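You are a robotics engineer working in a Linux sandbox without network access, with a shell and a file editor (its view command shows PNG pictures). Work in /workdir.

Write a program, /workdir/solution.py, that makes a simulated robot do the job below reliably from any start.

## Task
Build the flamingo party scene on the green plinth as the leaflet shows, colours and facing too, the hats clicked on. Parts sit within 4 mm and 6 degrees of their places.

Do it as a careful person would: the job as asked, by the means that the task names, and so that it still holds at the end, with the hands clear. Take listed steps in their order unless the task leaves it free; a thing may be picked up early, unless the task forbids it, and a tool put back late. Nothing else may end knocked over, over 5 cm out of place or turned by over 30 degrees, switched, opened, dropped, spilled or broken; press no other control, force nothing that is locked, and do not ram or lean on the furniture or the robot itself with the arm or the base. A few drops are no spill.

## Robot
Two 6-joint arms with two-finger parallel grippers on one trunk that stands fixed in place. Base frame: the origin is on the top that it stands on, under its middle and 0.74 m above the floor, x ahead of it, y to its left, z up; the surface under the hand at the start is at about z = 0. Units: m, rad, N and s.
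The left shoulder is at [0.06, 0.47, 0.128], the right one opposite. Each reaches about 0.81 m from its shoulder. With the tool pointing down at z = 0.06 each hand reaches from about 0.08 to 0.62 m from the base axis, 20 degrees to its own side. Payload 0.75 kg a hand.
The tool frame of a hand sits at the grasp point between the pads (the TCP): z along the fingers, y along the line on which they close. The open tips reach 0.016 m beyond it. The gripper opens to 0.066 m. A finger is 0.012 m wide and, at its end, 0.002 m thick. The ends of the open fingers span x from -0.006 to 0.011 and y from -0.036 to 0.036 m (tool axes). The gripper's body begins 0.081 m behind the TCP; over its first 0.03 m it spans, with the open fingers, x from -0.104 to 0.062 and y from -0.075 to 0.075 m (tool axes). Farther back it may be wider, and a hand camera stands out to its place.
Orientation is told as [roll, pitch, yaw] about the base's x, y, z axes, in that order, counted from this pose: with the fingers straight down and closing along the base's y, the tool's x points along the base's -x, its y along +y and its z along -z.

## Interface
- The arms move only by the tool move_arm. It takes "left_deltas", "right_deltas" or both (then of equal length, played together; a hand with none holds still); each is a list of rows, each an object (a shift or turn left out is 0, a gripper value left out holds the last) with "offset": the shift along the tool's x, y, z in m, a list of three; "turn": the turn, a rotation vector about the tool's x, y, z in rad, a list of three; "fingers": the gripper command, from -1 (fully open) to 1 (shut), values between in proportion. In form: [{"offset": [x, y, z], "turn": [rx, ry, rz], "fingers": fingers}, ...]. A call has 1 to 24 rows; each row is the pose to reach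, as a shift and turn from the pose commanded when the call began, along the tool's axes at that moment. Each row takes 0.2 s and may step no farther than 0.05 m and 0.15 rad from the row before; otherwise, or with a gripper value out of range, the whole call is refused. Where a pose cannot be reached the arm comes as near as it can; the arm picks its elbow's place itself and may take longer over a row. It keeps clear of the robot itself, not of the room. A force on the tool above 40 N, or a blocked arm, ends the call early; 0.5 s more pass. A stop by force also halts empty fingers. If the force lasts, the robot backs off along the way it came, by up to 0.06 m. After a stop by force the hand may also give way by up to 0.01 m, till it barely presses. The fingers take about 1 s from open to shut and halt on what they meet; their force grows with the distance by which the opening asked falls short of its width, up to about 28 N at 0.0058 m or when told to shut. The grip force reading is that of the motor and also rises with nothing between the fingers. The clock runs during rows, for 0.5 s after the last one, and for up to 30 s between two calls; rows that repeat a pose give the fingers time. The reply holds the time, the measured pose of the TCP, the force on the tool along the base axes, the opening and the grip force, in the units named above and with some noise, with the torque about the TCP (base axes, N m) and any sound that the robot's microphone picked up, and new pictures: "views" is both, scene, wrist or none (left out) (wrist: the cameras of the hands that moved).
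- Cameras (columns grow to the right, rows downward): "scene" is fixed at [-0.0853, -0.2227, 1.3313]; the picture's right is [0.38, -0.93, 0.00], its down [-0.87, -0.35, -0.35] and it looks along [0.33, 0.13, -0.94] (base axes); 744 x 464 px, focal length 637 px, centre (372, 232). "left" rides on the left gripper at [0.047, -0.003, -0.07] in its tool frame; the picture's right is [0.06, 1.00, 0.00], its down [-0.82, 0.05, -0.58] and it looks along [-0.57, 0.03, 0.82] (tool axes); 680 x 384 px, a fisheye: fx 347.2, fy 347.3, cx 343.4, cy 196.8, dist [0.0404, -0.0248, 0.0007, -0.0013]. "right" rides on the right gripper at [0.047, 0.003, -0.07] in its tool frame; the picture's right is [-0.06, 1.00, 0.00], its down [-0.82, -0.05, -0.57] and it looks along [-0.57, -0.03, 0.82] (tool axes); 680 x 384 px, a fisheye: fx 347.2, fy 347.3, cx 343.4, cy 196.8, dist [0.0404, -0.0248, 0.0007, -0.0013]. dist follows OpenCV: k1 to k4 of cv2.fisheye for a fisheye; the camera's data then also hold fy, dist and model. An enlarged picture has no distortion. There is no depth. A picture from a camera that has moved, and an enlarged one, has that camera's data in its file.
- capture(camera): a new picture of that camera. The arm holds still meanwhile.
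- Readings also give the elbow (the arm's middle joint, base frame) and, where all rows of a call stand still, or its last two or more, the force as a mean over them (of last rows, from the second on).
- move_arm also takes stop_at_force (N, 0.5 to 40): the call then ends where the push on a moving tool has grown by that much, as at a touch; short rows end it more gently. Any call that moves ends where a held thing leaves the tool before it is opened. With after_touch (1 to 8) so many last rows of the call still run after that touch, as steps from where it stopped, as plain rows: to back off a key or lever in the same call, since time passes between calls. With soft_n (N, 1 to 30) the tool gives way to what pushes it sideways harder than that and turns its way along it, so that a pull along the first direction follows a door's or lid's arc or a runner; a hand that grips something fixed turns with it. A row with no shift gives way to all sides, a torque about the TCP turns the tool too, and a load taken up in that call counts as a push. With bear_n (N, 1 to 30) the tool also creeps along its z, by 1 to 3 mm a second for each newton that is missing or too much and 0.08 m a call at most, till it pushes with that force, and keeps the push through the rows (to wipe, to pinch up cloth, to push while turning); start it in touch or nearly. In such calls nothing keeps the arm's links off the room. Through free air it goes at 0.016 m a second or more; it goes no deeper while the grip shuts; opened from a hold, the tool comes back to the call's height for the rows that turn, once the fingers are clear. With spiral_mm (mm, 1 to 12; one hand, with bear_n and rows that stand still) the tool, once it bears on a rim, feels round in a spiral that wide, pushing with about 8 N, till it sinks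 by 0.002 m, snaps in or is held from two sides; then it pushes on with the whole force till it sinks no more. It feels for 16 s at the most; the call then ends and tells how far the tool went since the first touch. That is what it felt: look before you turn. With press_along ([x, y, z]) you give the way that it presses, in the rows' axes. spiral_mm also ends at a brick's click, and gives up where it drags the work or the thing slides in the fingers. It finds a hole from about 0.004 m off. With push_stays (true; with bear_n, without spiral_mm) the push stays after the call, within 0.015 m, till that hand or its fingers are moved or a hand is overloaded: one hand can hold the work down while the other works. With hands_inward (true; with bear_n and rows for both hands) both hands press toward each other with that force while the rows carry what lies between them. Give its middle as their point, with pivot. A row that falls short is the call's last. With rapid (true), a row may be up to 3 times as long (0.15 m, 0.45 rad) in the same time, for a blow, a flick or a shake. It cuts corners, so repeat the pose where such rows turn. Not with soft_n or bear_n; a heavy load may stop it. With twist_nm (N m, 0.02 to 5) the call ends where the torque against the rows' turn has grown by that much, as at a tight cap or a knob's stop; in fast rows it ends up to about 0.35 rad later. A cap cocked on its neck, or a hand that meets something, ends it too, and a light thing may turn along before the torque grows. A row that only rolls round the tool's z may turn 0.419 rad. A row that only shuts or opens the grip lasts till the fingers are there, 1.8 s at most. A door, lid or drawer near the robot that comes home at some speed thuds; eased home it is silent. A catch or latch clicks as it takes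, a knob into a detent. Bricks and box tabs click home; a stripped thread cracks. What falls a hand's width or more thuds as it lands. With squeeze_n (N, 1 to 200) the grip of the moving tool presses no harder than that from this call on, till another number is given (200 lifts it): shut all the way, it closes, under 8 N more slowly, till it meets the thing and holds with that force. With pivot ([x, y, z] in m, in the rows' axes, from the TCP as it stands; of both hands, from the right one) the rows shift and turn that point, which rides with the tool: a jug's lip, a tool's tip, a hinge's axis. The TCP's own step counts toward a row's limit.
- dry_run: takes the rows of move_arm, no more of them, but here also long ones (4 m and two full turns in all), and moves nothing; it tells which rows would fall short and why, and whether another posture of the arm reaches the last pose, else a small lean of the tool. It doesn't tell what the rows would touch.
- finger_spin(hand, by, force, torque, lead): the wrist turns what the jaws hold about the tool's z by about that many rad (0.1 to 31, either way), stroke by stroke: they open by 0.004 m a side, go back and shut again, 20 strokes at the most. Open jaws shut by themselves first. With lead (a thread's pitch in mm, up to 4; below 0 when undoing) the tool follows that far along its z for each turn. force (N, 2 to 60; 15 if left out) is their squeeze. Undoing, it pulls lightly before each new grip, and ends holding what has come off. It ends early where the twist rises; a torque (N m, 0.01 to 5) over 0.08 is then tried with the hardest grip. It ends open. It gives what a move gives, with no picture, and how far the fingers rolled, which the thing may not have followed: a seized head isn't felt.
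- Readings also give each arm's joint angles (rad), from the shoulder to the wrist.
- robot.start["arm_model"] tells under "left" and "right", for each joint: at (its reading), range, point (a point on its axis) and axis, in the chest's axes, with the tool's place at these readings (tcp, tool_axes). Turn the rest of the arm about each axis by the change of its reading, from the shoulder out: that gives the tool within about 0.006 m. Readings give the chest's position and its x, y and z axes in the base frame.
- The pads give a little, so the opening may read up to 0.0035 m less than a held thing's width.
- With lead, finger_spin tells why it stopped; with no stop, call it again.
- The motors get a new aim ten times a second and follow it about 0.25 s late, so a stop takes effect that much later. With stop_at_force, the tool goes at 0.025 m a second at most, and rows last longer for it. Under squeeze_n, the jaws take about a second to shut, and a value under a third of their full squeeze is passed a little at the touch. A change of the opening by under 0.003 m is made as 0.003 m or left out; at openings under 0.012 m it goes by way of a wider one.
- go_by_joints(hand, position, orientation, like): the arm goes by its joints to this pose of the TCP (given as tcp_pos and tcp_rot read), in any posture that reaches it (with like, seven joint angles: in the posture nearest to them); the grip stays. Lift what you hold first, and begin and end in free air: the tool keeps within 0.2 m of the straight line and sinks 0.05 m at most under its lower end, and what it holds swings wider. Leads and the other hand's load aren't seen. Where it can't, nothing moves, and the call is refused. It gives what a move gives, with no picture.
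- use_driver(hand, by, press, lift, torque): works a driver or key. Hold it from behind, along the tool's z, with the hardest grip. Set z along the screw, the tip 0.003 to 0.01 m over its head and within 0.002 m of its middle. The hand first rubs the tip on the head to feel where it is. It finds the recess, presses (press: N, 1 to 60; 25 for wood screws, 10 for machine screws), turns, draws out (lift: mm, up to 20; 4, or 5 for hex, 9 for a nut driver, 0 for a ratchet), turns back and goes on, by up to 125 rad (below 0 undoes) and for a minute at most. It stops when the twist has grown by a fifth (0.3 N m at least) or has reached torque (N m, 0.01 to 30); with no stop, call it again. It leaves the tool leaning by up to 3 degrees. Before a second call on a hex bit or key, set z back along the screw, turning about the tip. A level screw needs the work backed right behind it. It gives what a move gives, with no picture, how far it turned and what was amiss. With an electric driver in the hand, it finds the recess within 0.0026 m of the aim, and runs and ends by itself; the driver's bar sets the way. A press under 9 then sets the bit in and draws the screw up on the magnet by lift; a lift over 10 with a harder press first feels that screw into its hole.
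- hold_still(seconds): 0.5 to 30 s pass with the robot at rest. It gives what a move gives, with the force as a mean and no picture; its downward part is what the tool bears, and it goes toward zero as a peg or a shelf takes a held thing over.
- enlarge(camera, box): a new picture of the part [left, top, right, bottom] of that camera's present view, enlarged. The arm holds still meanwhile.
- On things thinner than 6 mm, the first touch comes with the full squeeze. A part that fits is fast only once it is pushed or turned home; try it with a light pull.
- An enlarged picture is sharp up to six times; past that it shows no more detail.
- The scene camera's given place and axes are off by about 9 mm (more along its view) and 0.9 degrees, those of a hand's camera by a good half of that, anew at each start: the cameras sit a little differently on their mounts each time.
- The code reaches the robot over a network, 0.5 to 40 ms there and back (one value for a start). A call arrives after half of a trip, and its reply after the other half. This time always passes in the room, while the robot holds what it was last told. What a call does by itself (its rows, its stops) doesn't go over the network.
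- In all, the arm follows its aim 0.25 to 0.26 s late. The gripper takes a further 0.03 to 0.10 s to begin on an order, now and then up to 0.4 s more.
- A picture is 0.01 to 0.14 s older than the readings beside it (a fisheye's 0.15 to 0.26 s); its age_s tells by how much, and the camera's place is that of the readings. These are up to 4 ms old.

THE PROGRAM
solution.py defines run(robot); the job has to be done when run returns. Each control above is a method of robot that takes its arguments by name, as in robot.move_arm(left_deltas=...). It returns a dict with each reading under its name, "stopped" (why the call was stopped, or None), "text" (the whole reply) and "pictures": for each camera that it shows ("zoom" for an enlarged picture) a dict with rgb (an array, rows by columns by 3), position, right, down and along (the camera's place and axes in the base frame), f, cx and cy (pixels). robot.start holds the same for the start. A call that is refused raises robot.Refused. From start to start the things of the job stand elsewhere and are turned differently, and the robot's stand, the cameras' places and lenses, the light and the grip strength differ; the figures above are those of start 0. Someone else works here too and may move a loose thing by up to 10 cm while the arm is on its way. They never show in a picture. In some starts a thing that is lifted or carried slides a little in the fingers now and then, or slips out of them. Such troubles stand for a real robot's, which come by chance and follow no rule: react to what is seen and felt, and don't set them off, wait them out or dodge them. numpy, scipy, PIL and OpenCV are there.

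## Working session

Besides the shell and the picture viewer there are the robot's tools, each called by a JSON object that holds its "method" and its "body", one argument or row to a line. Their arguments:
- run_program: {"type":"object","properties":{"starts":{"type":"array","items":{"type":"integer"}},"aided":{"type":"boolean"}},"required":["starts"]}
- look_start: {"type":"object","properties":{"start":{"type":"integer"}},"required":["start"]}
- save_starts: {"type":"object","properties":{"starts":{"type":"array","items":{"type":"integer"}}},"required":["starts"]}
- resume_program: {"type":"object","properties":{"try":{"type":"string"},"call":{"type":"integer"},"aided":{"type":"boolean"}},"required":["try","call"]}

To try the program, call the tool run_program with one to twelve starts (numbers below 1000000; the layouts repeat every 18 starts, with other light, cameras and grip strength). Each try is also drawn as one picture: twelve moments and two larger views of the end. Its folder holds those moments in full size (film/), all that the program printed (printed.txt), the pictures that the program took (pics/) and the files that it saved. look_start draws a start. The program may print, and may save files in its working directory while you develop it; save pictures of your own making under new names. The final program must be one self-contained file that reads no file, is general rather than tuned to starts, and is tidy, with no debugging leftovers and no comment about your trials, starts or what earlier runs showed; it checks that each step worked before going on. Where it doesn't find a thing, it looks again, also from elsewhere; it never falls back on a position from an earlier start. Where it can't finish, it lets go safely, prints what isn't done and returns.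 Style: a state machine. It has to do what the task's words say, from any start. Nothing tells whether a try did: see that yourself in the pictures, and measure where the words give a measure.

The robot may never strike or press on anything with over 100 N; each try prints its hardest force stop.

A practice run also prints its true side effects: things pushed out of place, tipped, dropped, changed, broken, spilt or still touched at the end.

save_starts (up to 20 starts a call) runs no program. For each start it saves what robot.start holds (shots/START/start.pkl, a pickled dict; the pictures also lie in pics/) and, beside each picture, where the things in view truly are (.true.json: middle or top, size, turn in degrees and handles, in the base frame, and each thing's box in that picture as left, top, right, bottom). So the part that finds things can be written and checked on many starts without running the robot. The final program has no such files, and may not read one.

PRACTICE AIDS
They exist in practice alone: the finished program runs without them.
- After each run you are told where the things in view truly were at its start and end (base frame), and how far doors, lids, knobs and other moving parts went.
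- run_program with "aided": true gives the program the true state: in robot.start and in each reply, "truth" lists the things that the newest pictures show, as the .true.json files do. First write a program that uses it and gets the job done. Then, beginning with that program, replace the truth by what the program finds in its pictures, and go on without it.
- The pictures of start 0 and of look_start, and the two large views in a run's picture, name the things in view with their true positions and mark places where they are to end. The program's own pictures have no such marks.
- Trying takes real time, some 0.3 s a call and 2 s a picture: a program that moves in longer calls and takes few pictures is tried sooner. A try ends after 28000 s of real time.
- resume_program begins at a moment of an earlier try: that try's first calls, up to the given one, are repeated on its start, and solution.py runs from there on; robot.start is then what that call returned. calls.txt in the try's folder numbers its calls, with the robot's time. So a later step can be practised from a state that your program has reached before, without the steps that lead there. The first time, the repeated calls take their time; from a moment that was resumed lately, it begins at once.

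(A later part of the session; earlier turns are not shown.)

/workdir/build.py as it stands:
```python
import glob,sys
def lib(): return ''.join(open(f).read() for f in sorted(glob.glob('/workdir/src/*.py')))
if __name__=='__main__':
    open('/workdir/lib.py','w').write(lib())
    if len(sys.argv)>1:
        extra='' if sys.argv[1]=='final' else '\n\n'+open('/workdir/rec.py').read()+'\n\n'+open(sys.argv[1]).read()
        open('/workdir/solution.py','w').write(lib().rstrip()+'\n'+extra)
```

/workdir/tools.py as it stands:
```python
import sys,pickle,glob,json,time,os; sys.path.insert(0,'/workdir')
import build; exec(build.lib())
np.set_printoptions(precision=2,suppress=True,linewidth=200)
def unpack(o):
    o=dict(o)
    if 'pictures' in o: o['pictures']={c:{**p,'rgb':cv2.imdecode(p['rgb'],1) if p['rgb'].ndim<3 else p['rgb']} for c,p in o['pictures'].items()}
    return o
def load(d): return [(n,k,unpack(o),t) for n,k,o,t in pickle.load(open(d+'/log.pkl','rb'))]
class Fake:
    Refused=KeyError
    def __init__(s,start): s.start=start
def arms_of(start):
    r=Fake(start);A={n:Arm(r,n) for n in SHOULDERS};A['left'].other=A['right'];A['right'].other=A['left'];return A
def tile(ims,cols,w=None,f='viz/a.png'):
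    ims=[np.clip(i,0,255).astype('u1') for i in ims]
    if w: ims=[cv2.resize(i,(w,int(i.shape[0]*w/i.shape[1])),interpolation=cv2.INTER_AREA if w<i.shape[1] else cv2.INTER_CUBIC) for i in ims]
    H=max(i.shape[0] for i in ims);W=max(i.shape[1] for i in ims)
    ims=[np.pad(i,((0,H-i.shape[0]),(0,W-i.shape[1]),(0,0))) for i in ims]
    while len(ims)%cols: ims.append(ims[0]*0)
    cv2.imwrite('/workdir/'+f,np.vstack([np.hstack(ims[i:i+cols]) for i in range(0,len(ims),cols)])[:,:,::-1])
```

{"method": "run_program", "body": {
  "starts": [0,1,2],
  "aided": true
}}

```text
start 0: the program ran to its end; ended at 79 s after 34 calls; force stops 0; side effects: none; picture: runs/012_start0/film.png
truly, at the start (base frame, m): flamingo figure middle [0.427, 0.23, 0.067], turned -90.0 degrees; flamingo figure middle [0.427, 0.15, 0.061], turned -90.0 degrees; balloon bunch middle [0.377, 0.23, 0.03], turned -90.0 degrees; balloon bunch middle [0.377, 0.15, 0.03], turned -90.0 degrees; balloon bunch middle [0.327, 0.19, 0.03], turned -90.0 degrees; backdrop middle [0.477, 0.19, 0.091], turned -90.0 degrees; tall balloon middle [0.427, -0.346, 0.065], turned -90.0 degrees; tall balloon middle [0.467, -0.224, 0.065], turned -90.0 degrees; short balloon middle [0.394, -0.36, 0.026], turned -59.0 degrees; short balloon middle [0.484, -0.373, 0.011], turned 122.0 degrees; tall balloon middle [0.466, -0.304, 0.065], turned -90.0 degrees; tall balloon middle [0.428, -0.264, 0.065], turned -90.0 degrees; short balloon middle [0.315, -0.21, 0.013], turned 158.0 degrees; short balloon middle [0.433, -0.148, 0.013], turned -61.0 degrees; toy present middle [0.239, -0.387, 0.014], turned 92.0 degrees; toy present middle [0.234, -0.215, 0.02], turned 71.0 degrees
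truly, at the end (base frame, m): flamingo figure middle [0.427, 0.23, 0.067], turned -90.0 degrees; flamingo figure middle [0.427, 0.15, 0.061], turned -90.0 degrees; balloon bunch middle [0.377, 0.23, 0.03], turned -90.0 degrees; balloon bunch middle [0.377, 0.15, 0.03], turned -90.0 degrees; balloon bunch middle [0.327, 0.19, 0.03], turned -90.0 degrees; backdrop middle [0.477, 0.19, 0.091], turned -90.0 degrees; tall balloon middle [0.427, -0.346, 0.065], turned -90.0 degrees; tall balloon middle [0.467, -0.224, 0.065], turned -90.0 degrees; short balloon middle [0.394, -0.36, 0.026], turned -59.0 degrees; short balloon middle [0.484, -0.373, 0.011], turned 122.0 degrees; tall balloon middle [0.466, -0.304, 0.065], turned -90.0 degrees; tall balloon middle [0.428, -0.264, 0.065], turned -90.0 degrees; short balloon middle [0.315, -0.21, 0.013], turned 158.0 degrees; short balloon middle [0.433, -0.148, 0.013], turned -61.0 degrees; toy present middle [0.239, -0.387, 0.014], turned 92.0 degrees; toy present middle [0.234, -0.215, 0.02], turned 71.0 degrees

start 1: the program ran to its end; ended at 80 s after 34 calls; force stops 0; side effects: none; picture: runs/012_start1/film.png
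truly, at the start (base frame, m): flamingo figure middle [0.427, 0.23, 0.067], turned -90.0 degrees; flamingo figure middle [0.427, 0.15, 0.061], turned -90.0 degrees; balloon bunch middle [0.377, 0.23, 0.03], turned -90.0 degrees; balloon bunch middle [0.377, 0.15, 0.03], turned -90.0 degrees; balloon bunch middle [0.327, 0.19, 0.03], turned -90.0 degrees; backdrop middle [0.477, 0.19, 0.091], turned -90.0 degrees; tall balloon middle [0.426, -0.346, 0.065], turned -90.0 degrees; tall balloon middle [0.468, -0.224, 0.065], turned -90.0 degrees; short balloon middle [0.421, -0.385, 0.007], turned 81.0 degrees; short balloon middle [0.33, -0.305, 0.027], turned -51.0 degrees; tall balloon middle [0.466, -0.304, 0.065], turned -90.0 degrees; tall balloon middle [0.427, -0.264, 0.065], turned -90.0 degrees; short balloon middle [0.424, -0.17, 0.013], turned 35.0 degrees; short balloon middle [0.514, -0.083, 0.011], turned -119.0 degrees; toy present middle [0.214, -0.357, 0.02], turned -32.0 degrees; toy present middle [0.289, -0.194, 0.02], turned -26.0 degrees
truly, at the end (base frame, m): flamingo figure middle [0.427, 0.23, 0.067], turned -90.0 degrees; flamingo figure middle [0.427, 0.15, 0.061], turned -90.0 degrees; balloon bunch middle [0.377, 0.23, 0.03], turned -90.0 degrees; balloon bunch middle [0.377, 0.15, 0.03], turned -90.0 degrees; balloon bunch middle [0.327, 0.19, 0.03], turned -90.0 degrees; backdrop middle [0.477, 0.19, 0.091], turned -90.0 degrees; tall balloon middle [0.426, -0.346, 0.065], turned -90.0 degrees; tall balloon middle [0.468, -0.224, 0.065], turned -90.0 degrees; short balloon middle [0.421, -0.385, 0.007], turned 81.0 degrees; short balloon middle [0.33, -0.305, 0.027], turned -51.0 degrees; tall balloon middle [0.466, -0.304, 0.065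], turned -90.0 degrees; tall balloon middle [0.427, -0.264, 0.065], turned -90.0 degrees; short balloon middle [0.424, -0.17, 0.013], turned 35.0 degrees; short balloon middle [0.514, -0.083, 0.011], turned -119.0 degrees; toy present middle [0.214, -0.357, 0.02], turned -32.0 degrees; toy present middle [0.289, -0.194, 0.02], turned -26.0 degrees

start 2: the program ran to its end; ended at 80 s after 34 calls; force stops 0; side effects: none; picture: runs/012_start2/film.png
truly, at the start (base frame, m): flamingo figure middle [0.427, 0.23, 0.067], turned -90.0 degrees; flamingo figure middle [0.427, 0.15, 0.061], turned -90.0 degrees; balloon bunch middle [0.377, 0.23, 0.03], turned -90.0 degrees; balloon bunch middle [0.377, 0.15, 0.03], turned -90.0 degrees; balloon bunch middle [0.327, 0.19, 0.03], turned -90.0 degrees; backdrop middle [0.477, 0.19, 0.091], turned -90.0 degrees; tall balloon middle [0.426, -0.346, 0.065], turned -90.0 degrees; short balloon middle [0.519, -0.309, 0.009], turned 18.0 degrees; short balloon middle [0.371, -0.415, 0.007], turned -83.0 degrees; tall balloon middle [0.466, -0.304, 0.065], turned -90.0 degrees; tall balloon middle [0.427, -0.264, 0.065], turned -90.0 degrees; short balloon middle [0.444, -0.118, 0.013], turned 137.0 degrees; short balloon middle [0.49, 0.005, 0.013], turned -26.0 degrees; toy present middle [0.302, -0.318, 0.02], turned -111.0 degrees; toy present middle [0.115, -0.157, 0.014], turned 80.0 degrees; party hat middle [0.185, 0.119, 0.006], turned 138.0 degrees
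truly, at the end (base frame, m): flamingo figure middle [0.427, 0.23, 0.067], turned -90.0 degrees; flamingo figure middle [0.427, 0.15, 0.061], turned -90.0 degrees; balloon bunch middle [0.377, 0.23, 0.03], turned -90.0 degrees; balloon bunch middle [0.377, 0.15, 0.03], turned -90.0 degrees; balloon bunch middle [0.327, 0.19, 0.03], turned -90.0 degrees; backdrop middle [0.477, 0.19, 0.091], turned -90.0 degrees; tall balloon middle [0.426, -0.346, 0.065], turned -90.0 degrees; tall balloon middle [0.468, -0.224, 0.065], turned -90.0 degrees; short balloon middle [0.519, -0.309, 0.009], turned 18.0 degrees; short balloon middle [0.371, -0.415, 0.007], turned -83.0 degrees; tall balloon middle [0.466, -0.304, 0.065], turned -90.0 degrees; tall balloon middle [0.427, -0.264, 0.065], turned -90.0 degrees; short balloon middle [0.444, -0.118, 0.013], turned 137.0 degrees; short balloon middle [0.49, 0.005, 0.013], turned -26.0 degrees; toy present middle [0.302, -0.318, 0.02], turned -111.0 degrees; toy present middle [0.115, -0.157, 0.014], turned 80.0 degrees
```

```bash
ls /workdir/runs
```

```text
002_start1
003_start0
004_start0
005_start0
005_start7
006_start0
007_start0
008_start0
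009_start0
010_start0
011_start0
012_start0
012_start1
012_start2
```

```bash
cd /workdir && cat > t.py <<'EOF'
from tools import *
L=load('runs/012_start1')
for n,k,o,t in L[:4]: print(n,t,o.get('wall'),o['t'],o['left_tcp_pos'],o['left_tcp_rot'],o['right_tcp_pos'],o['right_tcp_rot'],o['text'][-150:].replace('\n','|'))
print(sum(o.get('wall',0) for n,k,o,t in L))
ims=[p['rgb'] for n,k,o,t in L if t=='view' for p in o['pictures'].values()]
print(len(ims));tile(ims,4,490)
print(L[5][2]['truth'][:3])
EOF
python3 t.py
```

```text
start  None 0.0 [0.3208, 0.15, 0.2218] [0.009, 0.003, -0.001] [0.3338, -0.1175, 0.2217] [-0.01, 0.008, 0.002] .908]|right_elbow: [0.1521, -0.3511, 0.394]|chest position: [-0.0002, -0.0001, 0.1279]|chest axes: [[1.0, 0.0, 0.0], [0.0, 1.0, 0.0], [0.0, 0.0, 1.0]]
go_by_joints anchor 0.5852024555206299 0.8 [0.3209, 0.1497, 0.2207] [0.01, 0.005, -0.001] [0.3339, -0.1173, 0.2216] [-0.01, 0.007, 0.002] .908]|right_elbow: [0.1521, -0.3511, 0.394]|chest position: [-0.0002, -0.0001, 0.1279]|chest axes: [[1.0, 0.0, 0.0], [0.0, 1.0, 0.0], [0.0, 0.0, 1.0]]
go_by_joints anchor 0.4633009433746338 1.6 [0.3209, 0.1497, 0.2205] [0.012, 0.007, -0.002] [0.3337, -0.1175, 0.2205] [-0.014, 0.011, 0.002] .909]|right_elbow: [0.153, -0.3511, 0.3939]|chest position: [-0.0002, -0.0001, 0.1279]|chest axes: [[1.0, 0.0, 0.0], [0.0, 1.0, 0.0], [0.0, 0.0, 1.0]]
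move_arm park 1.5188865661621094 4.1 [0.2225, 0.4182, 0.3003] [0.009, 0.013, 0.001] [0.3337, -0.1176, 0.2194] [-0.016, 0.012, 0.002] turn about the tool's z of: [3.316, -2.618]|chest position: [-0.0002, -0.0001, 0.1279]|chest axes: [[1.0, 0.0, 0.0], [0.0, 1.0, 0.0], [0.0, 0.0, 1.0]]
73.65457320213318
28
[{'name': 'flamingo figure', 'centre': [0.427, 0.23, 0.067], 'size': [0.058, 0.004, 0.118], 'yaw': -90.0, 'tilt': 0, 'foot_top_z': [0.008, 0.126]}, {'name': 'flamingo figure', 'centre': [0.427, 0.15, 0.061], 'size': [0.051, 0.004, 0.106], 'yaw': -90.0, 'tilt': 0, 'foot_top_z': [0.008, 0.114]}, {'name': 'balloon bunch', 'centre': [0.377, 0.23, 0.03], 'size': [0.048, 0.004, 0.044], 'yaw': -90.0, 'tilt': 0, 'foot_top_z': [0.008, 0.052]}]
```

View /workdir/viz/a.png

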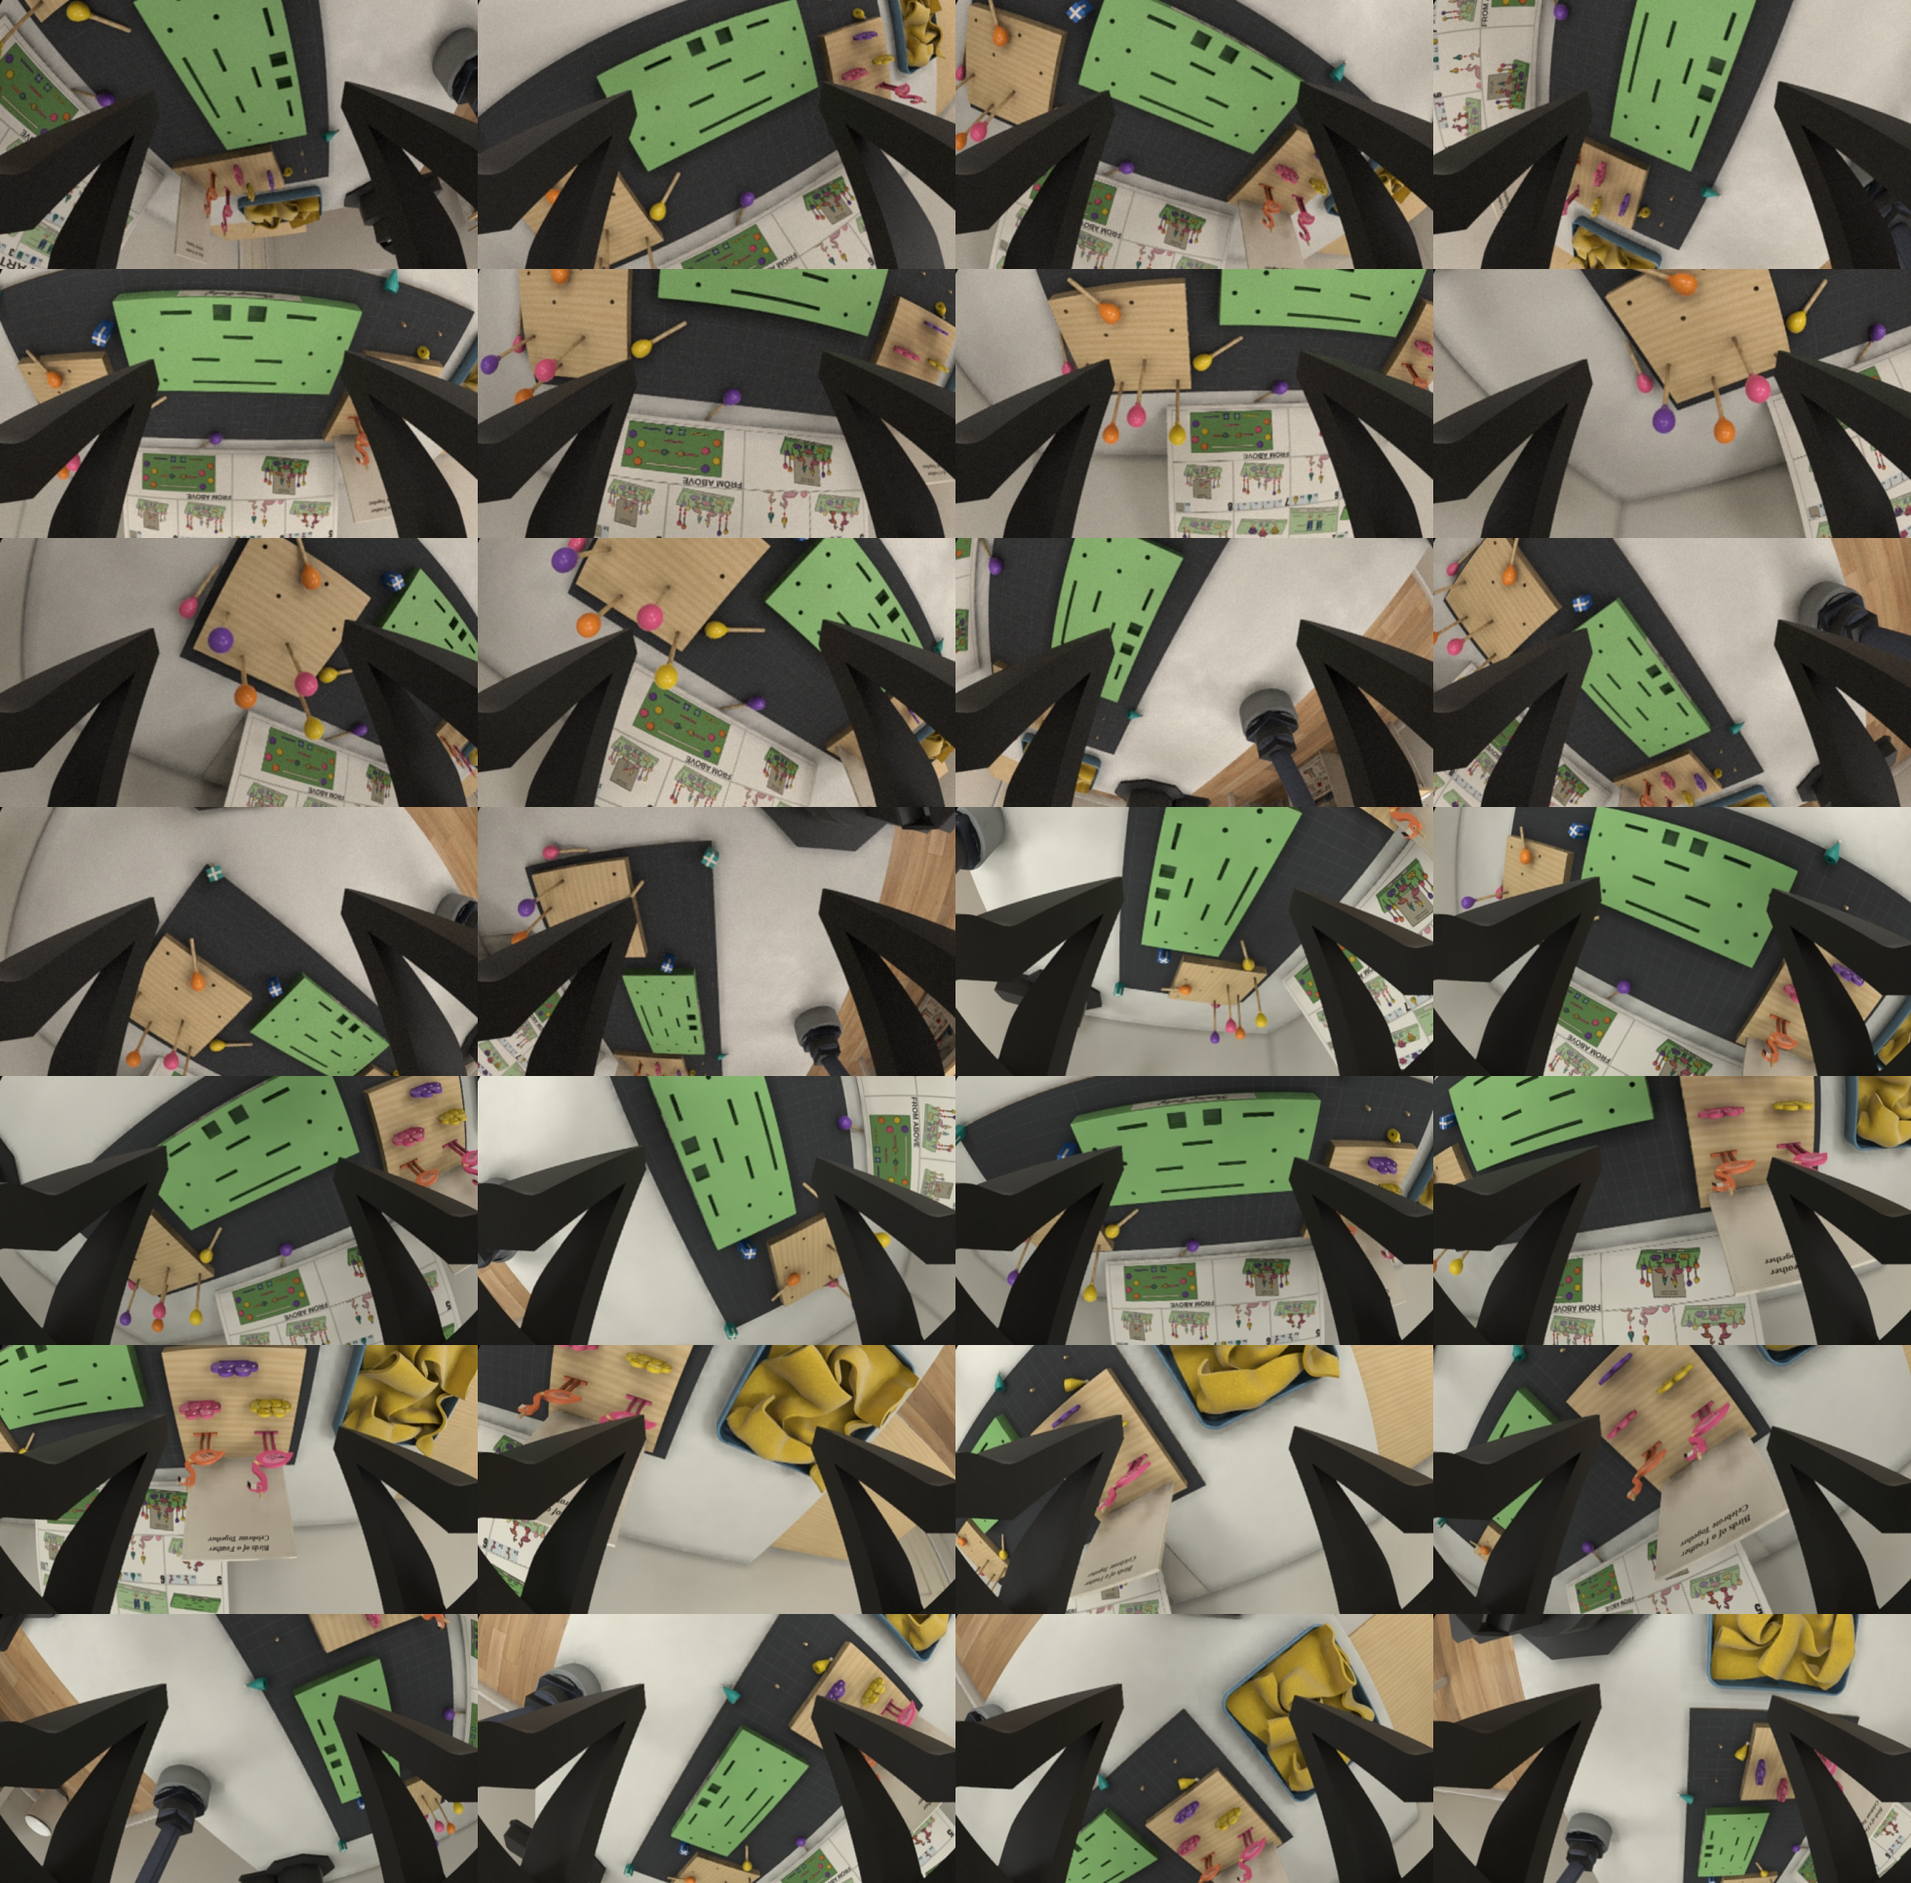

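{"method": "run_program", "body": {
  "starts": [3,4,5,6,7,8,9,10,11,12,13,14],
  "aided": true
}}

```text
start 3: the program ran to its end; ended at 79 s after 34 calls; force stops 0; side effects: none; picture: runs/013_start3/film.png
truly, at the start (base frame, m): flamingo figure middle [0.427, 0.23, 0.067], turned -90.0 degrees; flamingo figure middle [0.427, 0.15, 0.061], turned -90.0 degrees; balloon bunch middle [0.377, 0.23, 0.03], turned -90.0 degrees; balloon bunch middle [0.377, 0.15, 0.03], turned -90.0 degrees; balloon bunch middle [0.327, 0.19, 0.03], turned -90.0 degrees; backdrop middle [0.477, 0.19, 0.091], turned -90.0 degrees; tall balloon middle [0.427, -0.346, 0.065], turned -90.0 degrees; tall balloon middle [0.468, -0.223, 0.065], turned -90.0 degrees; short balloon middle [0.523, -0.395, 0.007], turned 104.0 degrees; short balloon middle [0.35, -0.385, 0.007], turned -79.0 degrees; tall balloon middle [0.466, -0.304, 0.065], turned -90.0 degrees; tall balloon middle [0.428, -0.264, 0.065], turned -90.0 degrees; short balloon middle [0.465, -0.065, 0.013], turned -32.0 degrees; short balloon middle [0.407, -0.149, 0.013], turned -29.0 degrees; toy present middle [0.261, -0.391, 0.008], turned -4.0 degrees; toy present middle [0.185, -0.173, 0.014], turned 91.0 degrees
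truly, at the end (base frame, m): flamingo figure middle [0.427, 0.23, 0.067], turned -90.0 degrees; flamingo figure middle [0.427, 0.15, 0.061], turned -90.0 degrees; balloon bunch middle [0.377, 0.23, 0.03], turned -90.0 degrees; balloon bunch middle [0.377, 0.15, 0.03], turned -90.0 degrees; balloon bunch middle [0.327, 0.19, 0.03], turned -90.0 degrees; backdrop middle [0.477, 0.19, 0.091], turned -90.0 degrees; tall balloon middle [0.427, -0.346, 0.065], turned -90.0 degrees; tall balloon middle [0.468, -0.223, 0.065], turned -90.0 degrees; short balloon middle [0.523, -0.395, 0.007], turned 104.0 degrees; short balloon middle [0.35, -0.385, 0.007], turned -79.0 degrees; tall balloon middle [0.466, -0.304, 0.065], turned -90.0 degrees; tall balloon middle [0.428, -0.264, 0.065], turned -90.0 degrees; short balloon middle [0.465, -0.065, 0.013], turned -32.0 degrees; short balloon middle [0.407, -0.149, 0.013], turned -29.0 degrees; toy present middle [0.261, -0.391, 0.008], turned -4.0 degrees; toy present middle [0.185, -0.173, 0.014], turned 91.0 degrees

start 4: the program ran to its end; ended at 80 s after 34 calls; force stops 0; side effects: none; picture: runs/013_start4/film.png
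truly, at the start (base frame, m): flamingo figure middle [0.427, 0.23, 0.067], turned -90.0 degrees; flamingo figure middle [0.427, 0.15, 0.061], turned -90.0 degrees; balloon bunch middle [0.377, 0.23, 0.03], turned -90.0 degrees; balloon bunch middle [0.377, 0.15, 0.03], turned -90.0 degrees; balloon bunch middle [0.327, 0.19, 0.03], turned -90.0 degrees; backdrop middle [0.477, 0.19, 0.091], turned -90.0 degrees; tall balloon middle [0.427, -0.346, 0.065], turned -90.0 degrees; tall balloon middle [0.468, -0.223, 0.065], turned -90.0 degrees; short balloon middle [0.5, -0.369, 0.009], turned -31.0 degrees; short balloon middle [0.34, -0.377, 0.01], turned 72.0 degrees; tall balloon middle [0.466, -0.304, 0.065], turned -90.0 degrees; tall balloon middle [0.428, -0.264, 0.065], turned -90.0 degrees; short balloon middle [0.321, -0.234, 0.023], turned 136.0 degrees; short balloon middle [0.416, 0.024, 0.013], turned -128.0 degrees; toy present middle [0.221, -0.329, 0.02], turned 26.0 degrees; toy present middle [0.221, -0.2, 0.02], turned -114.0 degrees
truly, at the end (base frame, m): flamingo figure middle [0.427, 0.23, 0.067], turned -90.0 degrees; flamingo figure middle [0.427, 0.15, 0.061], turned -90.0 degrees; balloon bunch middle [0.377, 0.23, 0.03], turned -90.0 degrees; balloon bunch middle [0.377, 0.15, 0.03], turned -90.0 degrees; balloon bunch middle [0.327, 0.19, 0.03], turned -90.0 degrees; backdrop middle [0.477, 0.19, 0.091], turned -90.0 degrees; tall balloon middle [0.427, -0.346, 0.065], turned -90.0 degrees; tall balloon middle [0.468, -0.223, 0.065], turned -90.0 degrees; short balloon middle [0.5, -0.369, 0.009], turned -31.0 degrees; short balloon middle [0.34, -0.377, 0.01], turned 72.0 degrees; tall balloon middle [0.466, -0.304, 0.065],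 turned -90.0 degrees; tall balloon middle [0.428, -0.264, 0.065], turned -90.0 degrees; short balloon middle [0.321, -0.234, 0.023], turned 136.0 degrees; short balloon middle [0.416, 0.024, 0.013], turned -128.0 degrees; toy present middle [0.221, -0.329, 0.02], turned 26.0 degrees; toy present middle [0.221, -0.2, 0.02], turned -114.0 degrees

start 5: the program ran to its end; ended at 80 s after 34 calls; force stops 0; side effects: none; picture: runs/013_start5/film.png
truly, at the start (base frame, m): flamingo figure middle [0.427, 0.23, 0.067], turned -90.0 degrees; flamingo figure middle [0.427, 0.15, 0.061], turned -90.0 degrees; balloon bunch middle [0.377, 0.23, 0.03], turned -90.0 degrees; balloon bunch middle [0.377, 0.15, 0.03], turned -90.0 degrees; balloon bunch middle [0.327, 0.19, 0.03], turned -90.0 degrees; backdrop middle [0.477, 0.19, 0.091], turned -90.0 degrees; tall balloon middle [0.427, -0.346, 0.065], turned -90.0 degrees; tall balloon middle [0.468, -0.223, 0.065], turned -90.0 degrees; short balloon middle [0.505, -0.356, 0.012], turned 177.0 degrees; short balloon middle [0.302, -0.266, 0.013], turned 164.0 degrees; tall balloon middle [0.466, -0.304, 0.065], turned -90.0 degrees; tall balloon middle [0.428, -0.264, 0.065], turned -90.0 degrees; short balloon middle [0.342, -0.265, 0.045], turned -90.0 degrees; short balloon middle [0.46, 0.026, 0.013], turned -59.0 degrees; toy present middle [0.291, -0.408, 0.014], turned 65.0 degrees; toy present middle [0.282, -0.195, 0.02], turned -124.0 degrees
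truly, at the end (base frame, m): flamingo figure middle [0.427, 0.23, 0.067], turned -90.0 degrees; flamingo figure middle [0.427, 0.15, 0.061], turned -90.0 degrees; balloon bunch middle [0.377, 0.23, 0.03], turned -90.0 degrees; balloon bunch middle [0.377, 0.15, 0.03], turned -90.0 degrees; balloon bunch middle [0.327, 0.19, 0.03], turned -90.0 degrees; backdrop middle [0.477, 0.19, 0.091], turned -90.0 degrees; tall balloon middle [0.427, -0.346, 0.065], turned -90.0 degrees; tall balloon middle [0.468, -0.223, 0.065], turned -90.0 degrees; short balloon middle [0.505, -0.356, 0.012], turned 177.0 degrees; short balloon middle [0.302, -0.266, 0.013], turned 164.0 degrees; tall balloon middle [0.466, -0.304, 0.065], turned -90.0 degrees; tall balloon middle [0.428, -0.264, 0.065], turned -90.0 degrees; short balloon middle [0.342, -0.265, 0.045], turned -90.0 degrees; short balloon middle [0.46, 0.026, 0.013], turned -59.0 degrees; toy present middle [0.291, -0.408, 0.014], turned 65.0 degrees; toy present middle [0.282, -0.195, 0.02], turned -124.0 degrees

start 6: the program ran to its end; ended at 80 s after 34 calls; force stops 0; side effects: none; picture: runs/013_start6/film.png
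truly, at the start (base frame, m): flamingo figure middle [0.427, 0.23, 0.067], turned -90.0 degrees; flamingo figure middle [0.427, 0.15, 0.061], turned -90.0 degrees; balloon bunch middle [0.377, 0.23, 0.03], turned -90.0 degrees; balloon bunch middle [0.377, 0.15, 0.03], turned -90.0 degrees; balloon bunch middle [0.327, 0.19, 0.03], turned -90.0 degrees; backdrop middle [0.477, 0.19, 0.091], turned -90.0 degrees; tall balloon middle [0.426, -0.346, 0.065], turned -90.0 degrees; tall balloon middle [0.468, -0.224, 0.065], turned -90.0 degrees; short balloon middle [0.354, -0.31, 0.029], turned -162.0 degrees; short balloon middle [0.301, -0.26, 0.013], turned -31.0 degrees; tall balloon middle [0.466, -0.304, 0.065], turned -90.0 degrees; tall balloon middle [0.427, -0.264, 0.065], turned -90.0 degrees; short balloon middle [0.489, 0.006, 0.013], turned -155.0 degrees; short balloon middle [0.438, -0.09, 0.013], turned 80.0 degrees; toy present middle [0.202, -0.386, 0.014], turned -46.0 degrees; toy present middle [0.133, -0.163, 0.014], turned -53.0 degrees
truly, at the end (base frame, m): flamingo figure middle [0.427, 0.23, 0.067], turned -90.0 degrees; flamingo figure middle [0.427, 0.15, 0.061], turned -90.0 degrees; balloon bunch middle [0.377, 0.23, 0.03], turned -90.0 degrees; balloon bunch middle [0.377, 0.15, 0.03], turned -90.0 degrees; balloon bunch middle [0.327, 0.19, 0.03], turned -90.0 degrees; backdrop middle [0.477, 0.19, 0.091], turned -90.0 degrees; tall balloon middle [0.426, -0.346, 0.065], turned -90.0 degrees; tall balloon middle [0.468, -0.224, 0.065], turned -90.0 degrees; short balloon middle [0.354, -0.31, 0.029], turned -162.0 degrees; short balloon middle [0.301, -0.26, 0.013], turned -31.0 degrees; tall balloon middle [0.466, -0.304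, 0.065], turned -90.0 degrees; tall balloon middle [0.427, -0.264, 0.065], turned -90.0 degrees; short balloon middle [0.489, 0.006, 0.013], turned -155.0 degrees; short balloon middle [0.438, -0.09, 0.013], turned 80.0 degrees; toy present middle [0.202, -0.386, 0.014], turned -46.0 degrees; toy present middle [0.133, -0.163, 0.014], turned -53.0 degrees

start 7: the program ran to its end; ended at 79 s after 34 calls; force stops 0; side effects: none; picture: runs/013_start7/film.png
truly, at the start (base frame, m): flamingo figure middle [0.427, 0.23, 0.067], turned -90.0 degrees; flamingo figure middle [0.427, 0.15, 0.061], turned -90.0 degrees; balloon bunch middle [0.377, 0.23, 0.03], turned -90.0 degrees; balloon bunch middle [0.377, 0.15, 0.03], turned -90.0 degrees; balloon bunch middle [0.327, 0.19, 0.03], turned -90.0 degrees; backdrop middle [0.477, 0.19, 0.091], turned -90.0 degrees; tall balloon middle [0.426, -0.346, 0.065], turned -90.0 degrees; tall balloon middle [0.468, -0.224, 0.065], turned -90.0 degrees; short balloon middle [0.501, -0.381, 0.009], turned -33.0 degrees; short balloon middle [0.344, -0.387, 0.007], turned 91.0 degrees; tall balloon middle [0.466, -0.304, 0.065], turned -90.0 degrees; tall balloon middle [0.427, -0.264, 0.065], turned -90.0 degrees; short balloon middle [0.48, -0.147, 0.013], turned 33.0 degrees; short balloon middle [0.426, 0.025, 0.013], turned -13.0 degrees; toy present middle [0.209, -0.384, 0.014], turned -31.0 degrees; toy present middle [0.181, -0.223, 0.008], turned 93.0 degrees
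truly, at the end (base frame, m): flamingo figure middle [0.427, 0.23, 0.067], turned -90.0 degrees; flamingo figure middle [0.427, 0.15, 0.061], turned -90.0 degrees; balloon bunch middle [0.377, 0.23, 0.03], turned -90.0 degrees; balloon bunch middle [0.377, 0.15, 0.03], turned -90.0 degrees; balloon bunch middle [0.327, 0.19, 0.03], turned -90.0 degrees; backdrop middle [0.477, 0.19, 0.091], turned -90.0 degrees; tall balloon middle [0.426, -0.346, 0.065], turned -90.0 degrees; tall balloon middle [0.468, -0.224, 0.065], turned -90.0 degrees; short balloon middle [0.501, -0.381, 0.009], turned -33.0 degrees; short balloon middle [0.344, -0.387, 0.007], turned 91.0 degrees; tall balloon middle [0.466, -0.304, 0.065], turned -90.0 degrees; tall balloon middle [0.427, -0.264, 0.065], turned -90.0 degrees; short balloon middle [0.48, -0.147, 0.013], turned 33.0 degrees; short balloon middle [0.426, 0.025, 0.013], turned -13.0 degrees; toy present middle [0.209, -0.384, 0.014], turned -31.0 degrees; toy present middle [0.181, -0.223, 0.008], turned 93.0 degrees

start 8: the program ran to its end; ended at 80 s after 34 calls; force stops 0; side effects: none; picture: runs/013_start8/film.png
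truly, at the start (base frame, m): flamingo figure middle [0.427, 0.23, 0.067], turned -90.0 degrees; flamingo figure middle [0.427, 0.15, 0.061], turned -90.0 degrees; balloon bunch middle [0.377, 0.23, 0.03], turned -90.0 degrees; balloon bunch middle [0.377, 0.15, 0.03], turned -90.0 degrees; balloon bunch middle [0.327, 0.19, 0.03], turned -90.0 degrees; backdrop middle [0.477, 0.19, 0.091], turned -90.0 degrees; tall balloon middle [0.426, -0.346, 0.065], turned -90.0 degrees; tall balloon middle [0.468, -0.224, 0.065], turned -90.0 degrees; short balloon middle [0.301, -0.271, 0.013], turned 13.0 degrees; short balloon middle [0.322, -0.372, 0.011], turned -114.0 degrees; tall balloon middle [0.466, -0.304, 0.065], turned -90.0 degrees; tall balloon middle [0.427, -0.264, 0.065], turned -90.0 degrees; short balloon middle [0.466, 0.063, 0.013], turned -49.0 degrees; short balloon middle [0.466, -0.026, 0.013], turned 45.0 degrees; toy present middle [0.183, -0.381, 0.008], turned -31.0 degrees; toy present middle [0.17, -0.225, 0.014], turned -123.0 degrees
truly, at the end (base frame, m): flamingo figure middle [0.427, 0.23, 0.067], turned -90.0 degrees; flamingo figure middle [0.427, 0.15, 0.061], turned -90.0 degrees; balloon bunch middle [0.377, 0.23, 0.03], turned -90.0 degrees; balloon bunch middle [0.377, 0.15, 0.03], turned -90.0 degrees; balloon bunch middle [0.327, 0.19, 0.03], turned -90.0 degrees; backdrop middle [0.477, 0.19, 0.091], turned -90.0 degrees; tall balloon middle [0.426, -0.346, 0.065], turned -90.0 degrees; tall balloon middle [0.468, -0.224, 0.065], turned -90.0 degrees; short balloon middle [0.301, -0.271, 0.013], turned 13.0 degrees; short balloon middle [0.322, -0.372, 0.011], turned -114.0 degrees; tall balloon middle [0.466, -0.304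, 0.065], turned -90.0 degrees; tall balloon middle [0.427, -0.264, 0.065], turned -90.0 degrees; short balloon middle [0.466, 0.063, 0.013], turned -49.0 degrees; short balloon middle [0.466, -0.026, 0.013], turned 45.0 degrees; toy present middle [0.183, -0.381, 0.008], turned -31.0 degrees; toy present middle [0.17, -0.225, 0.014], turned -123.0 degrees

start 9: the program ran to its end; ended at 80 s after 34 calls; force stops 0; side effects: none; picture: runs/013_start9/film.png
truly, at the start (base frame, m): flamingo figure middle [0.427, 0.23, 0.067], turned -90.0 degrees; flamingo figure middle [0.427, 0.15, 0.061], turned -90.0 degrees; balloon bunch middle [0.377, 0.23, 0.03], turned -90.0 degrees; balloon bunch middle [0.377, 0.15, 0.03], turned -90.0 degrees; balloon bunch middle [0.327, 0.19, 0.03], turned -90.0 degrees; backdrop middle [0.477, 0.19, 0.091], turned -90.0 degrees; tall balloon middle [0.427, -0.346, 0.065], turned -90.0 degrees; tall balloon middle [0.468, -0.223, 0.065], turned -90.0 degrees; short balloon middle [0.321, -0.365, 0.012], turned -134.0 degrees; short balloon middle [0.52, -0.365, 0.011], turned -155.0 degrees; tall balloon middle [0.466, -0.304, 0.065], turned -90.0 degrees; tall balloon middle [0.428, -0.264, 0.065], turned -90.0 degrees; short balloon middle [0.499, 0.007, 0.011], turned 82.0 degrees; short balloon middle [0.432, -0.137, 0.013], turned 35.0 degrees; toy present middle [0.229, -0.414, 0.014], turned 161.0 degrees; toy present middle [0.216, -0.181, 0.02], turned 28.0 degrees
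truly, at the end (base frame, m): flamingo figure middle [0.427, 0.23, 0.067], turned -90.0 degrees; flamingo figure middle [0.427, 0.15, 0.061], turned -90.0 degrees; balloon bunch middle [0.377, 0.23, 0.03], turned -90.0 degrees; balloon bunch middle [0.377, 0.15, 0.03], turned -90.0 degrees; balloon bunch middle [0.327, 0.19, 0.03], turned -90.0 degrees; backdrop middle [0.477, 0.19, 0.091], turned -90.0 degrees; tall balloon middle [0.427, -0.346, 0.065], turned -90.0 degrees; tall balloon middle [0.468, -0.223, 0.065], turned -90.0 degrees; short balloon middle [0.321, -0.365, 0.012], turned -134.0 degrees; short balloon middle [0.52, -0.365, 0.011], turned -155.0 degrees; tall balloon middle [0.466, -0.304, 0.065], turned -90.0 degrees; tall balloon middle [0.428, -0.264, 0.065], turned -90.0 degrees; short balloon middle [0.499, 0.007, 0.011], turned 82.0 degrees; short balloon middle [0.432, -0.137, 0.013], turned 35.0 degrees; toy present middle [0.229, -0.414, 0.014], turned 161.0 degrees; toy present middle [0.216, -0.181, 0.02], turned 28.0 degrees

start 10: the program ran to its end; ended at 80 s after 34 calls; force stops 0; side effects: none; picture: runs/013_start10/film.png
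truly, at the start (base frame, m): flamingo figure middle [0.427, 0.23, 0.067], turned -90.0 degrees; flamingo figure middle [0.427, 0.15, 0.061], turned -90.0 degrees; balloon bunch middle [0.377, 0.23, 0.03], turned -90.0 degrees; balloon bunch middle [0.377, 0.15, 0.03], turned -90.0 degrees; balloon bunch middle [0.327, 0.19, 0.03], turned -90.0 degrees; backdrop middle [0.477, 0.19, 0.091], turned -90.0 degrees; tall balloon middle [0.427, -0.346, 0.065], turned -90.0 degrees; tall balloon middle [0.468, -0.223, 0.065], turned -90.0 degrees; short balloon middle [0.507, -0.319, 0.012], turned -159.0 degrees; short balloon middle [0.309, -0.369, 0.009], turned 25.0 degrees; tall balloon middle [0.466, -0.304, 0.065], turned -90.0 degrees; tall balloon middle [0.428, -0.264, 0.065], turned -90.0 degrees; short balloon middle [0.461, -0.157, 0.013], turned 80.0 degrees; short balloon middle [0.477, 0.069, 0.013], turned -137.0 degrees; toy present middle [0.253, -0.363, 0.02], turned 104.0 degrees; toy present middle [0.24, -0.27, 0.02], turned -48.0 degrees
truly, at the end (base frame, m): flamingo figure middle [0.427, 0.23, 0.067], turned -90.0 degrees; flamingo figure middle [0.427, 0.15, 0.061], turned -90.0 degrees; balloon bunch middle [0.377, 0.23, 0.03], turned -90.0 degrees; balloon bunch middle [0.377, 0.15, 0.03], turned -90.0 degrees; balloon bunch middle [0.327, 0.19, 0.03], turned -90.0 degrees; backdrop middle [0.477, 0.19, 0.091], turned -90.0 degrees; tall balloon middle [0.427, -0.346, 0.065], turned -90.0 degrees; tall balloon middle [0.468, -0.223, 0.065], turned -90.0 degrees; short balloon middle [0.507, -0.319, 0.012], turned -159.0 degrees; short balloon middle [0.309, -0.369, 0.009], turned 25.0 degrees; tall balloon middle [0.466, -0.304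, 0.065], turned -90.0 degrees; tall balloon middle [0.428, -0.264, 0.065], turned -90.0 degrees; short balloon middle [0.461, -0.157, 0.013], turned 80.0 degrees; short balloon middle [0.477, 0.069, 0.013], turned -137.0 degrees; toy present middle [0.253, -0.363, 0.02], turned 104.0 degrees; toy present middle [0.24, -0.27, 0.02], turned -48.0 degrees

start 11: the program ran to its end; ended at 79 s after 34 calls; force stops 0; side effects: none; picture: runs/013_start11/film.png
truly, at the start (base frame, m): flamingo figure middle [0.427, 0.23, 0.067], turned -90.0 degrees; flamingo figure middle [0.427, 0.15, 0.061], turned -90.0 degrees; balloon bunch middle [0.377, 0.23, 0.03], turned -90.0 degrees; balloon bunch middle [0.377, 0.15, 0.03], turned -90.0 degrees; balloon bunch middle [0.327, 0.19, 0.03], turned -90.0 degrees; backdrop middle [0.477, 0.19, 0.091], turned -90.0 degrees; tall balloon middle [0.427, -0.346, 0.065], turned -90.0 degrees; tall balloon middle [0.468, -0.223, 0.065], turned -90.0 degrees; short balloon middle [0.382, -0.305, 0.045], turned -90.0 degrees; short balloon middle [0.487, -0.413, 0.007], turned 83.0 degrees; tall balloon middle [0.466, -0.304, 0.065], turned -90.0 degrees; tall balloon middle [0.428, -0.264, 0.065], turned -90.0 degrees; short balloon middle [0.455, -0.122, 0.013], turned 49.0 degrees; short balloon middle [0.336, -0.205, 0.024], turned 84.0 degrees; toy present middle [0.226, -0.327, 0.02], turned 25.0 degrees; toy present middle [0.229, -0.204, 0.02], turned 37.0 degrees
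truly, at the end (base frame, m): flamingo figure middle [0.427, 0.23, 0.067], turned -90.0 degrees; flamingo figure middle [0.427, 0.15, 0.061], turned -90.0 degrees; balloon bunch middle [0.377, 0.23, 0.03], turned -90.0 degrees; balloon bunch middle [0.377, 0.15, 0.03], turned -90.0 degrees; balloon bunch middle [0.327, 0.19, 0.03], turned -90.0 degrees; backdrop middle [0.477, 0.19, 0.091], turned -90.0 degrees; tall balloon middle [0.427, -0.346, 0.065], turned -90.0 degrees; tall balloon middle [0.468, -0.223, 0.065], turned -90.0 degrees; short balloon middle [0.382, -0.305, 0.045], turned -90.0 degrees; short balloon middle [0.487, -0.413, 0.007], turned 83.0 degrees; tall balloon middle [0.466, -0.304, 0.065], turned -90.0 degrees; tall balloon middle [0.428, -0.264, 0.065], turned -90.0 degrees; short balloon middle [0.455, -0.122, 0.013], turned 49.0 degrees; short balloon middle [0.336, -0.205, 0.024], turned 84.0 degrees; toy present middle [0.226, -0.327, 0.02], turned 25.0 degrees; toy present middle [0.229, -0.204, 0.02], turned 37.0 degrees

start 12: the program ran to its end; ended at 80 s after 34 calls; force stops 0; side effects: none; picture: runs/013_start12/film.png
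truly, at the start (base frame, m): flamingo figure middle [0.427, 0.23, 0.067], turned -90.0 degrees; flamingo figure middle [0.427, 0.15, 0.061], turned -90.0 degrees; balloon bunch middle [0.377, 0.23, 0.03], turned -90.0 degrees; balloon bunch middle [0.377, 0.15, 0.03], turned -90.0 degrees; balloon bunch middle [0.327, 0.19, 0.03], turned -90.0 degrees; backdrop middle [0.477, 0.19, 0.091], turned -90.0 degrees; tall balloon middle [0.426, -0.346, 0.065], turned -90.0 degrees; tall balloon middle [0.468, -0.224, 0.065], turned -90.0 degrees; short balloon middle [0.349, -0.408, 0.007], turned -101.0 degrees; short balloon middle [0.508, -0.355, 0.009], turned 134.0 degrees; tall balloon middle [0.466, -0.304, 0.065], turned -90.0 degrees; tall balloon middle [0.427, -0.264, 0.065], turned -90.0 degrees; short balloon middle [0.428, -0.125, 0.013], turned 74.0 degrees; short balloon middle [0.518, -0.152, 0.01], turned -30.0 degrees; toy present middle [0.276, -0.279, 0.02], turned 69.0 degrees; toy present middle [0.164, -0.18, 0.014], turned -20.0 degrees
truly, at the end (base frame, m): flamingo figure middle [0.427, 0.23, 0.067], turned -90.0 degrees; flamingo figure middle [0.427, 0.15, 0.061], turned -90.0 degrees; balloon bunch middle [0.377, 0.23, 0.03], turned -90.0 degrees; balloon bunch middle [0.377, 0.15, 0.03], turned -90.0 degrees; balloon bunch middle [0.327, 0.19, 0.03], turned -90.0 degrees; backdrop middle [0.477, 0.19, 0.091], turned -90.0 degrees; tall balloon middle [0.426, -0.346, 0.065], turned -90.0 degrees; tall balloon middle [0.468, -0.224, 0.065], turned -90.0 degrees; short balloon middle [0.349, -0.408, 0.007], turned -101.0 degrees; short balloon middle [0.508, -0.355, 0.009], turned 134.0 degrees; tall balloon middle [0.466, -0.304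, 0.065], turned -90.0 degrees; tall balloon middle [0.427, -0.264, 0.065], turned -90.0 degrees; short balloon middle [0.428, -0.125, 0.013], turned 74.0 degrees; short balloon middle [0.518, -0.152, 0.01], turned -30.0 degrees; toy present middle [0.276, -0.279, 0.02], turned 69.0 degrees; toy present middle [0.164, -0.18, 0.014], turned -20.0 degrees

start 13: the program ran to its end; ended at 81 s after 34 calls; force stops 0; side effects: none; picture: runs/013_start13/film.png
truly, at the start (base frame, m): flamingo figure middle [0.377, 0.23, 0.067], turned -90.0 degrees; flamingo figure middle [0.377, 0.15, 0.061], turned -90.0 degrees; balloon bunch middle [0.327, 0.23, 0.03], turned -90.0 degrees; balloon bunch middle [0.327, 0.15, 0.03], turned -90.0 degrees; balloon bunch middle [0.277, 0.19, 0.03], turned -90.0 degrees; backdrop middle [0.427, 0.19, 0.091], turned -90.0 degrees; tall balloon middle [0.377, -0.346, 0.065], turned -90.0 degrees; tall balloon middle [0.418, -0.224, 0.065], turned -90.0 degrees; short balloon middle [0.332, -0.305, 0.045], turned -90.0 degrees; short balloon middle [0.313, -0.289, 0.029], turned -162.0 degrees; tall balloon middle [0.416, -0.304, 0.065], turned -90.0 degrees; tall balloon middle [0.378, -0.264, 0.065], turned -90.0 degrees; short balloon middle [0.45, -0.174, 0.011], turned -111.0 degrees; short balloon middle [0.428, -0.121, 0.013], turned 28.0 degrees; toy present middle [0.243, -0.452, 0.014], turned 163.0 degrees; toy present middle [0.176, -0.073, 0.02], turned 19.0 degrees
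truly, at the end (base frame, m): flamingo figure middle [0.377, 0.23, 0.067], turned -90.0 degrees; flamingo figure middle [0.377, 0.15, 0.061], turned -90.0 degrees; balloon bunch middle [0.327, 0.23, 0.03], turned -90.0 degrees; balloon bunch middle [0.327, 0.15, 0.03], turned -90.0 degrees; balloon bunch middle [0.277, 0.19, 0.03], turned -90.0 degrees; backdrop middle [0.427, 0.19, 0.091], turned -90.0 degrees; tall balloon middle [0.377, -0.346, 0.065], turned -90.0 degrees; tall balloon middle [0.418, -0.224, 0.065], turned -90.0 degrees; short balloon middle [0.332, -0.305, 0.045], turned -90.0 degrees; short balloon middle [0.313, -0.289, 0.029], turned -162.0 degrees; tall balloon middle [0.416, -0.304, 0.065], turned -90.0 degrees; tall balloon middle [0.378, -0.264, 0.065], turned -90.0 degrees; short balloon middle [0.45, -0.174, 0.011], turned -111.0 degrees; short balloon middle [0.428, -0.121, 0.013], turned 28.0 degrees; toy present middle [0.243, -0.452, 0.014], turned 163.0 degrees; toy present middle [0.176, -0.073, 0.02], turned 19.0 degrees

start 14: the program ran to its end; ended at 79 s after 34 calls; force stops 0; side effects: none; picture: runs/013_start14/film.png
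truly, at the start (base frame, m): flamingo figure middle [0.427, 0.23, 0.067], turned -90.0 degrees; flamingo figure middle [0.427, 0.15, 0.061], turned -90.0 degrees; balloon bunch middle [0.377, 0.23, 0.03], turned -90.0 degrees; balloon bunch middle [0.377, 0.15, 0.03], turned -90.0 degrees; balloon bunch middle [0.327, 0.19, 0.03], turned -90.0 degrees; backdrop middle [0.477, 0.19, 0.091], turned -90.0 degrees; tall balloon middle [0.426, -0.346, 0.065], turned -90.0 degrees; tall balloon middle [0.467, -0.224, 0.065], turned -90.0 degrees; short balloon middle [0.326, -0.307, 0.025], turned -59.0 degrees; short balloon middle [0.504, -0.286, 0.013], turned 11.0 degrees; tall balloon middle [0.466, -0.304, 0.065], turned -90.0 degrees; tall balloon middle [0.427, -0.264, 0.065], turned -90.0 degrees; short balloon middle [0.47, -0.073, 0.013], turned 83.0 degrees; short balloon middle [0.425, 0.033, 0.013], turned -116.0 degrees; toy present middle [0.278, -0.361, 0.02], turned 76.0 degrees; toy present middle [0.213, 0.09, 0.02], turned -105.0 degrees
truly, at the end (base frame, m): flamingo figure middle [0.427, 0.23, 0.067], turned -90.0 degrees; flamingo figure middle [0.427, 0.15, 0.061], turned -90.0 degrees; balloon bunch middle [0.377, 0.23, 0.03], turned -90.0 degrees; balloon bunch middle [0.377, 0.15, 0.03], turned -90.0 degrees; balloon bunch middle [0.327, 0.19, 0.03], turned -90.0 degrees; backdrop middle [0.477, 0.19, 0.091], turned -90.0 degrees; tall balloon middle [0.426, -0.346, 0.065], turned -90.0 degrees; tall balloon middle [0.467, -0.224, 0.065], turned -90.0 degrees; short balloon middle [0.326, -0.307, 0.025], turned -59.0 degrees; short balloon middle [0.504, -0.286, 0.013], turned 11.0 degrees; tall balloon middle [0.466, -0.304, 0.065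], turned -90.0 degrees; tall balloon middle [0.427, -0.264, 0.065], turned -90.0 degrees; short balloon middle [0.47, -0.073, 0.013], turned 83.0 degrees; short balloon middle [0.425, 0.033, 0.013], turned -116.0 degrees; toy present middle [0.278, -0.361, 0.02], turned 76.0 degrees; toy present middle [0.213, 0.09, 0.02], turned -105.0 degrees
```

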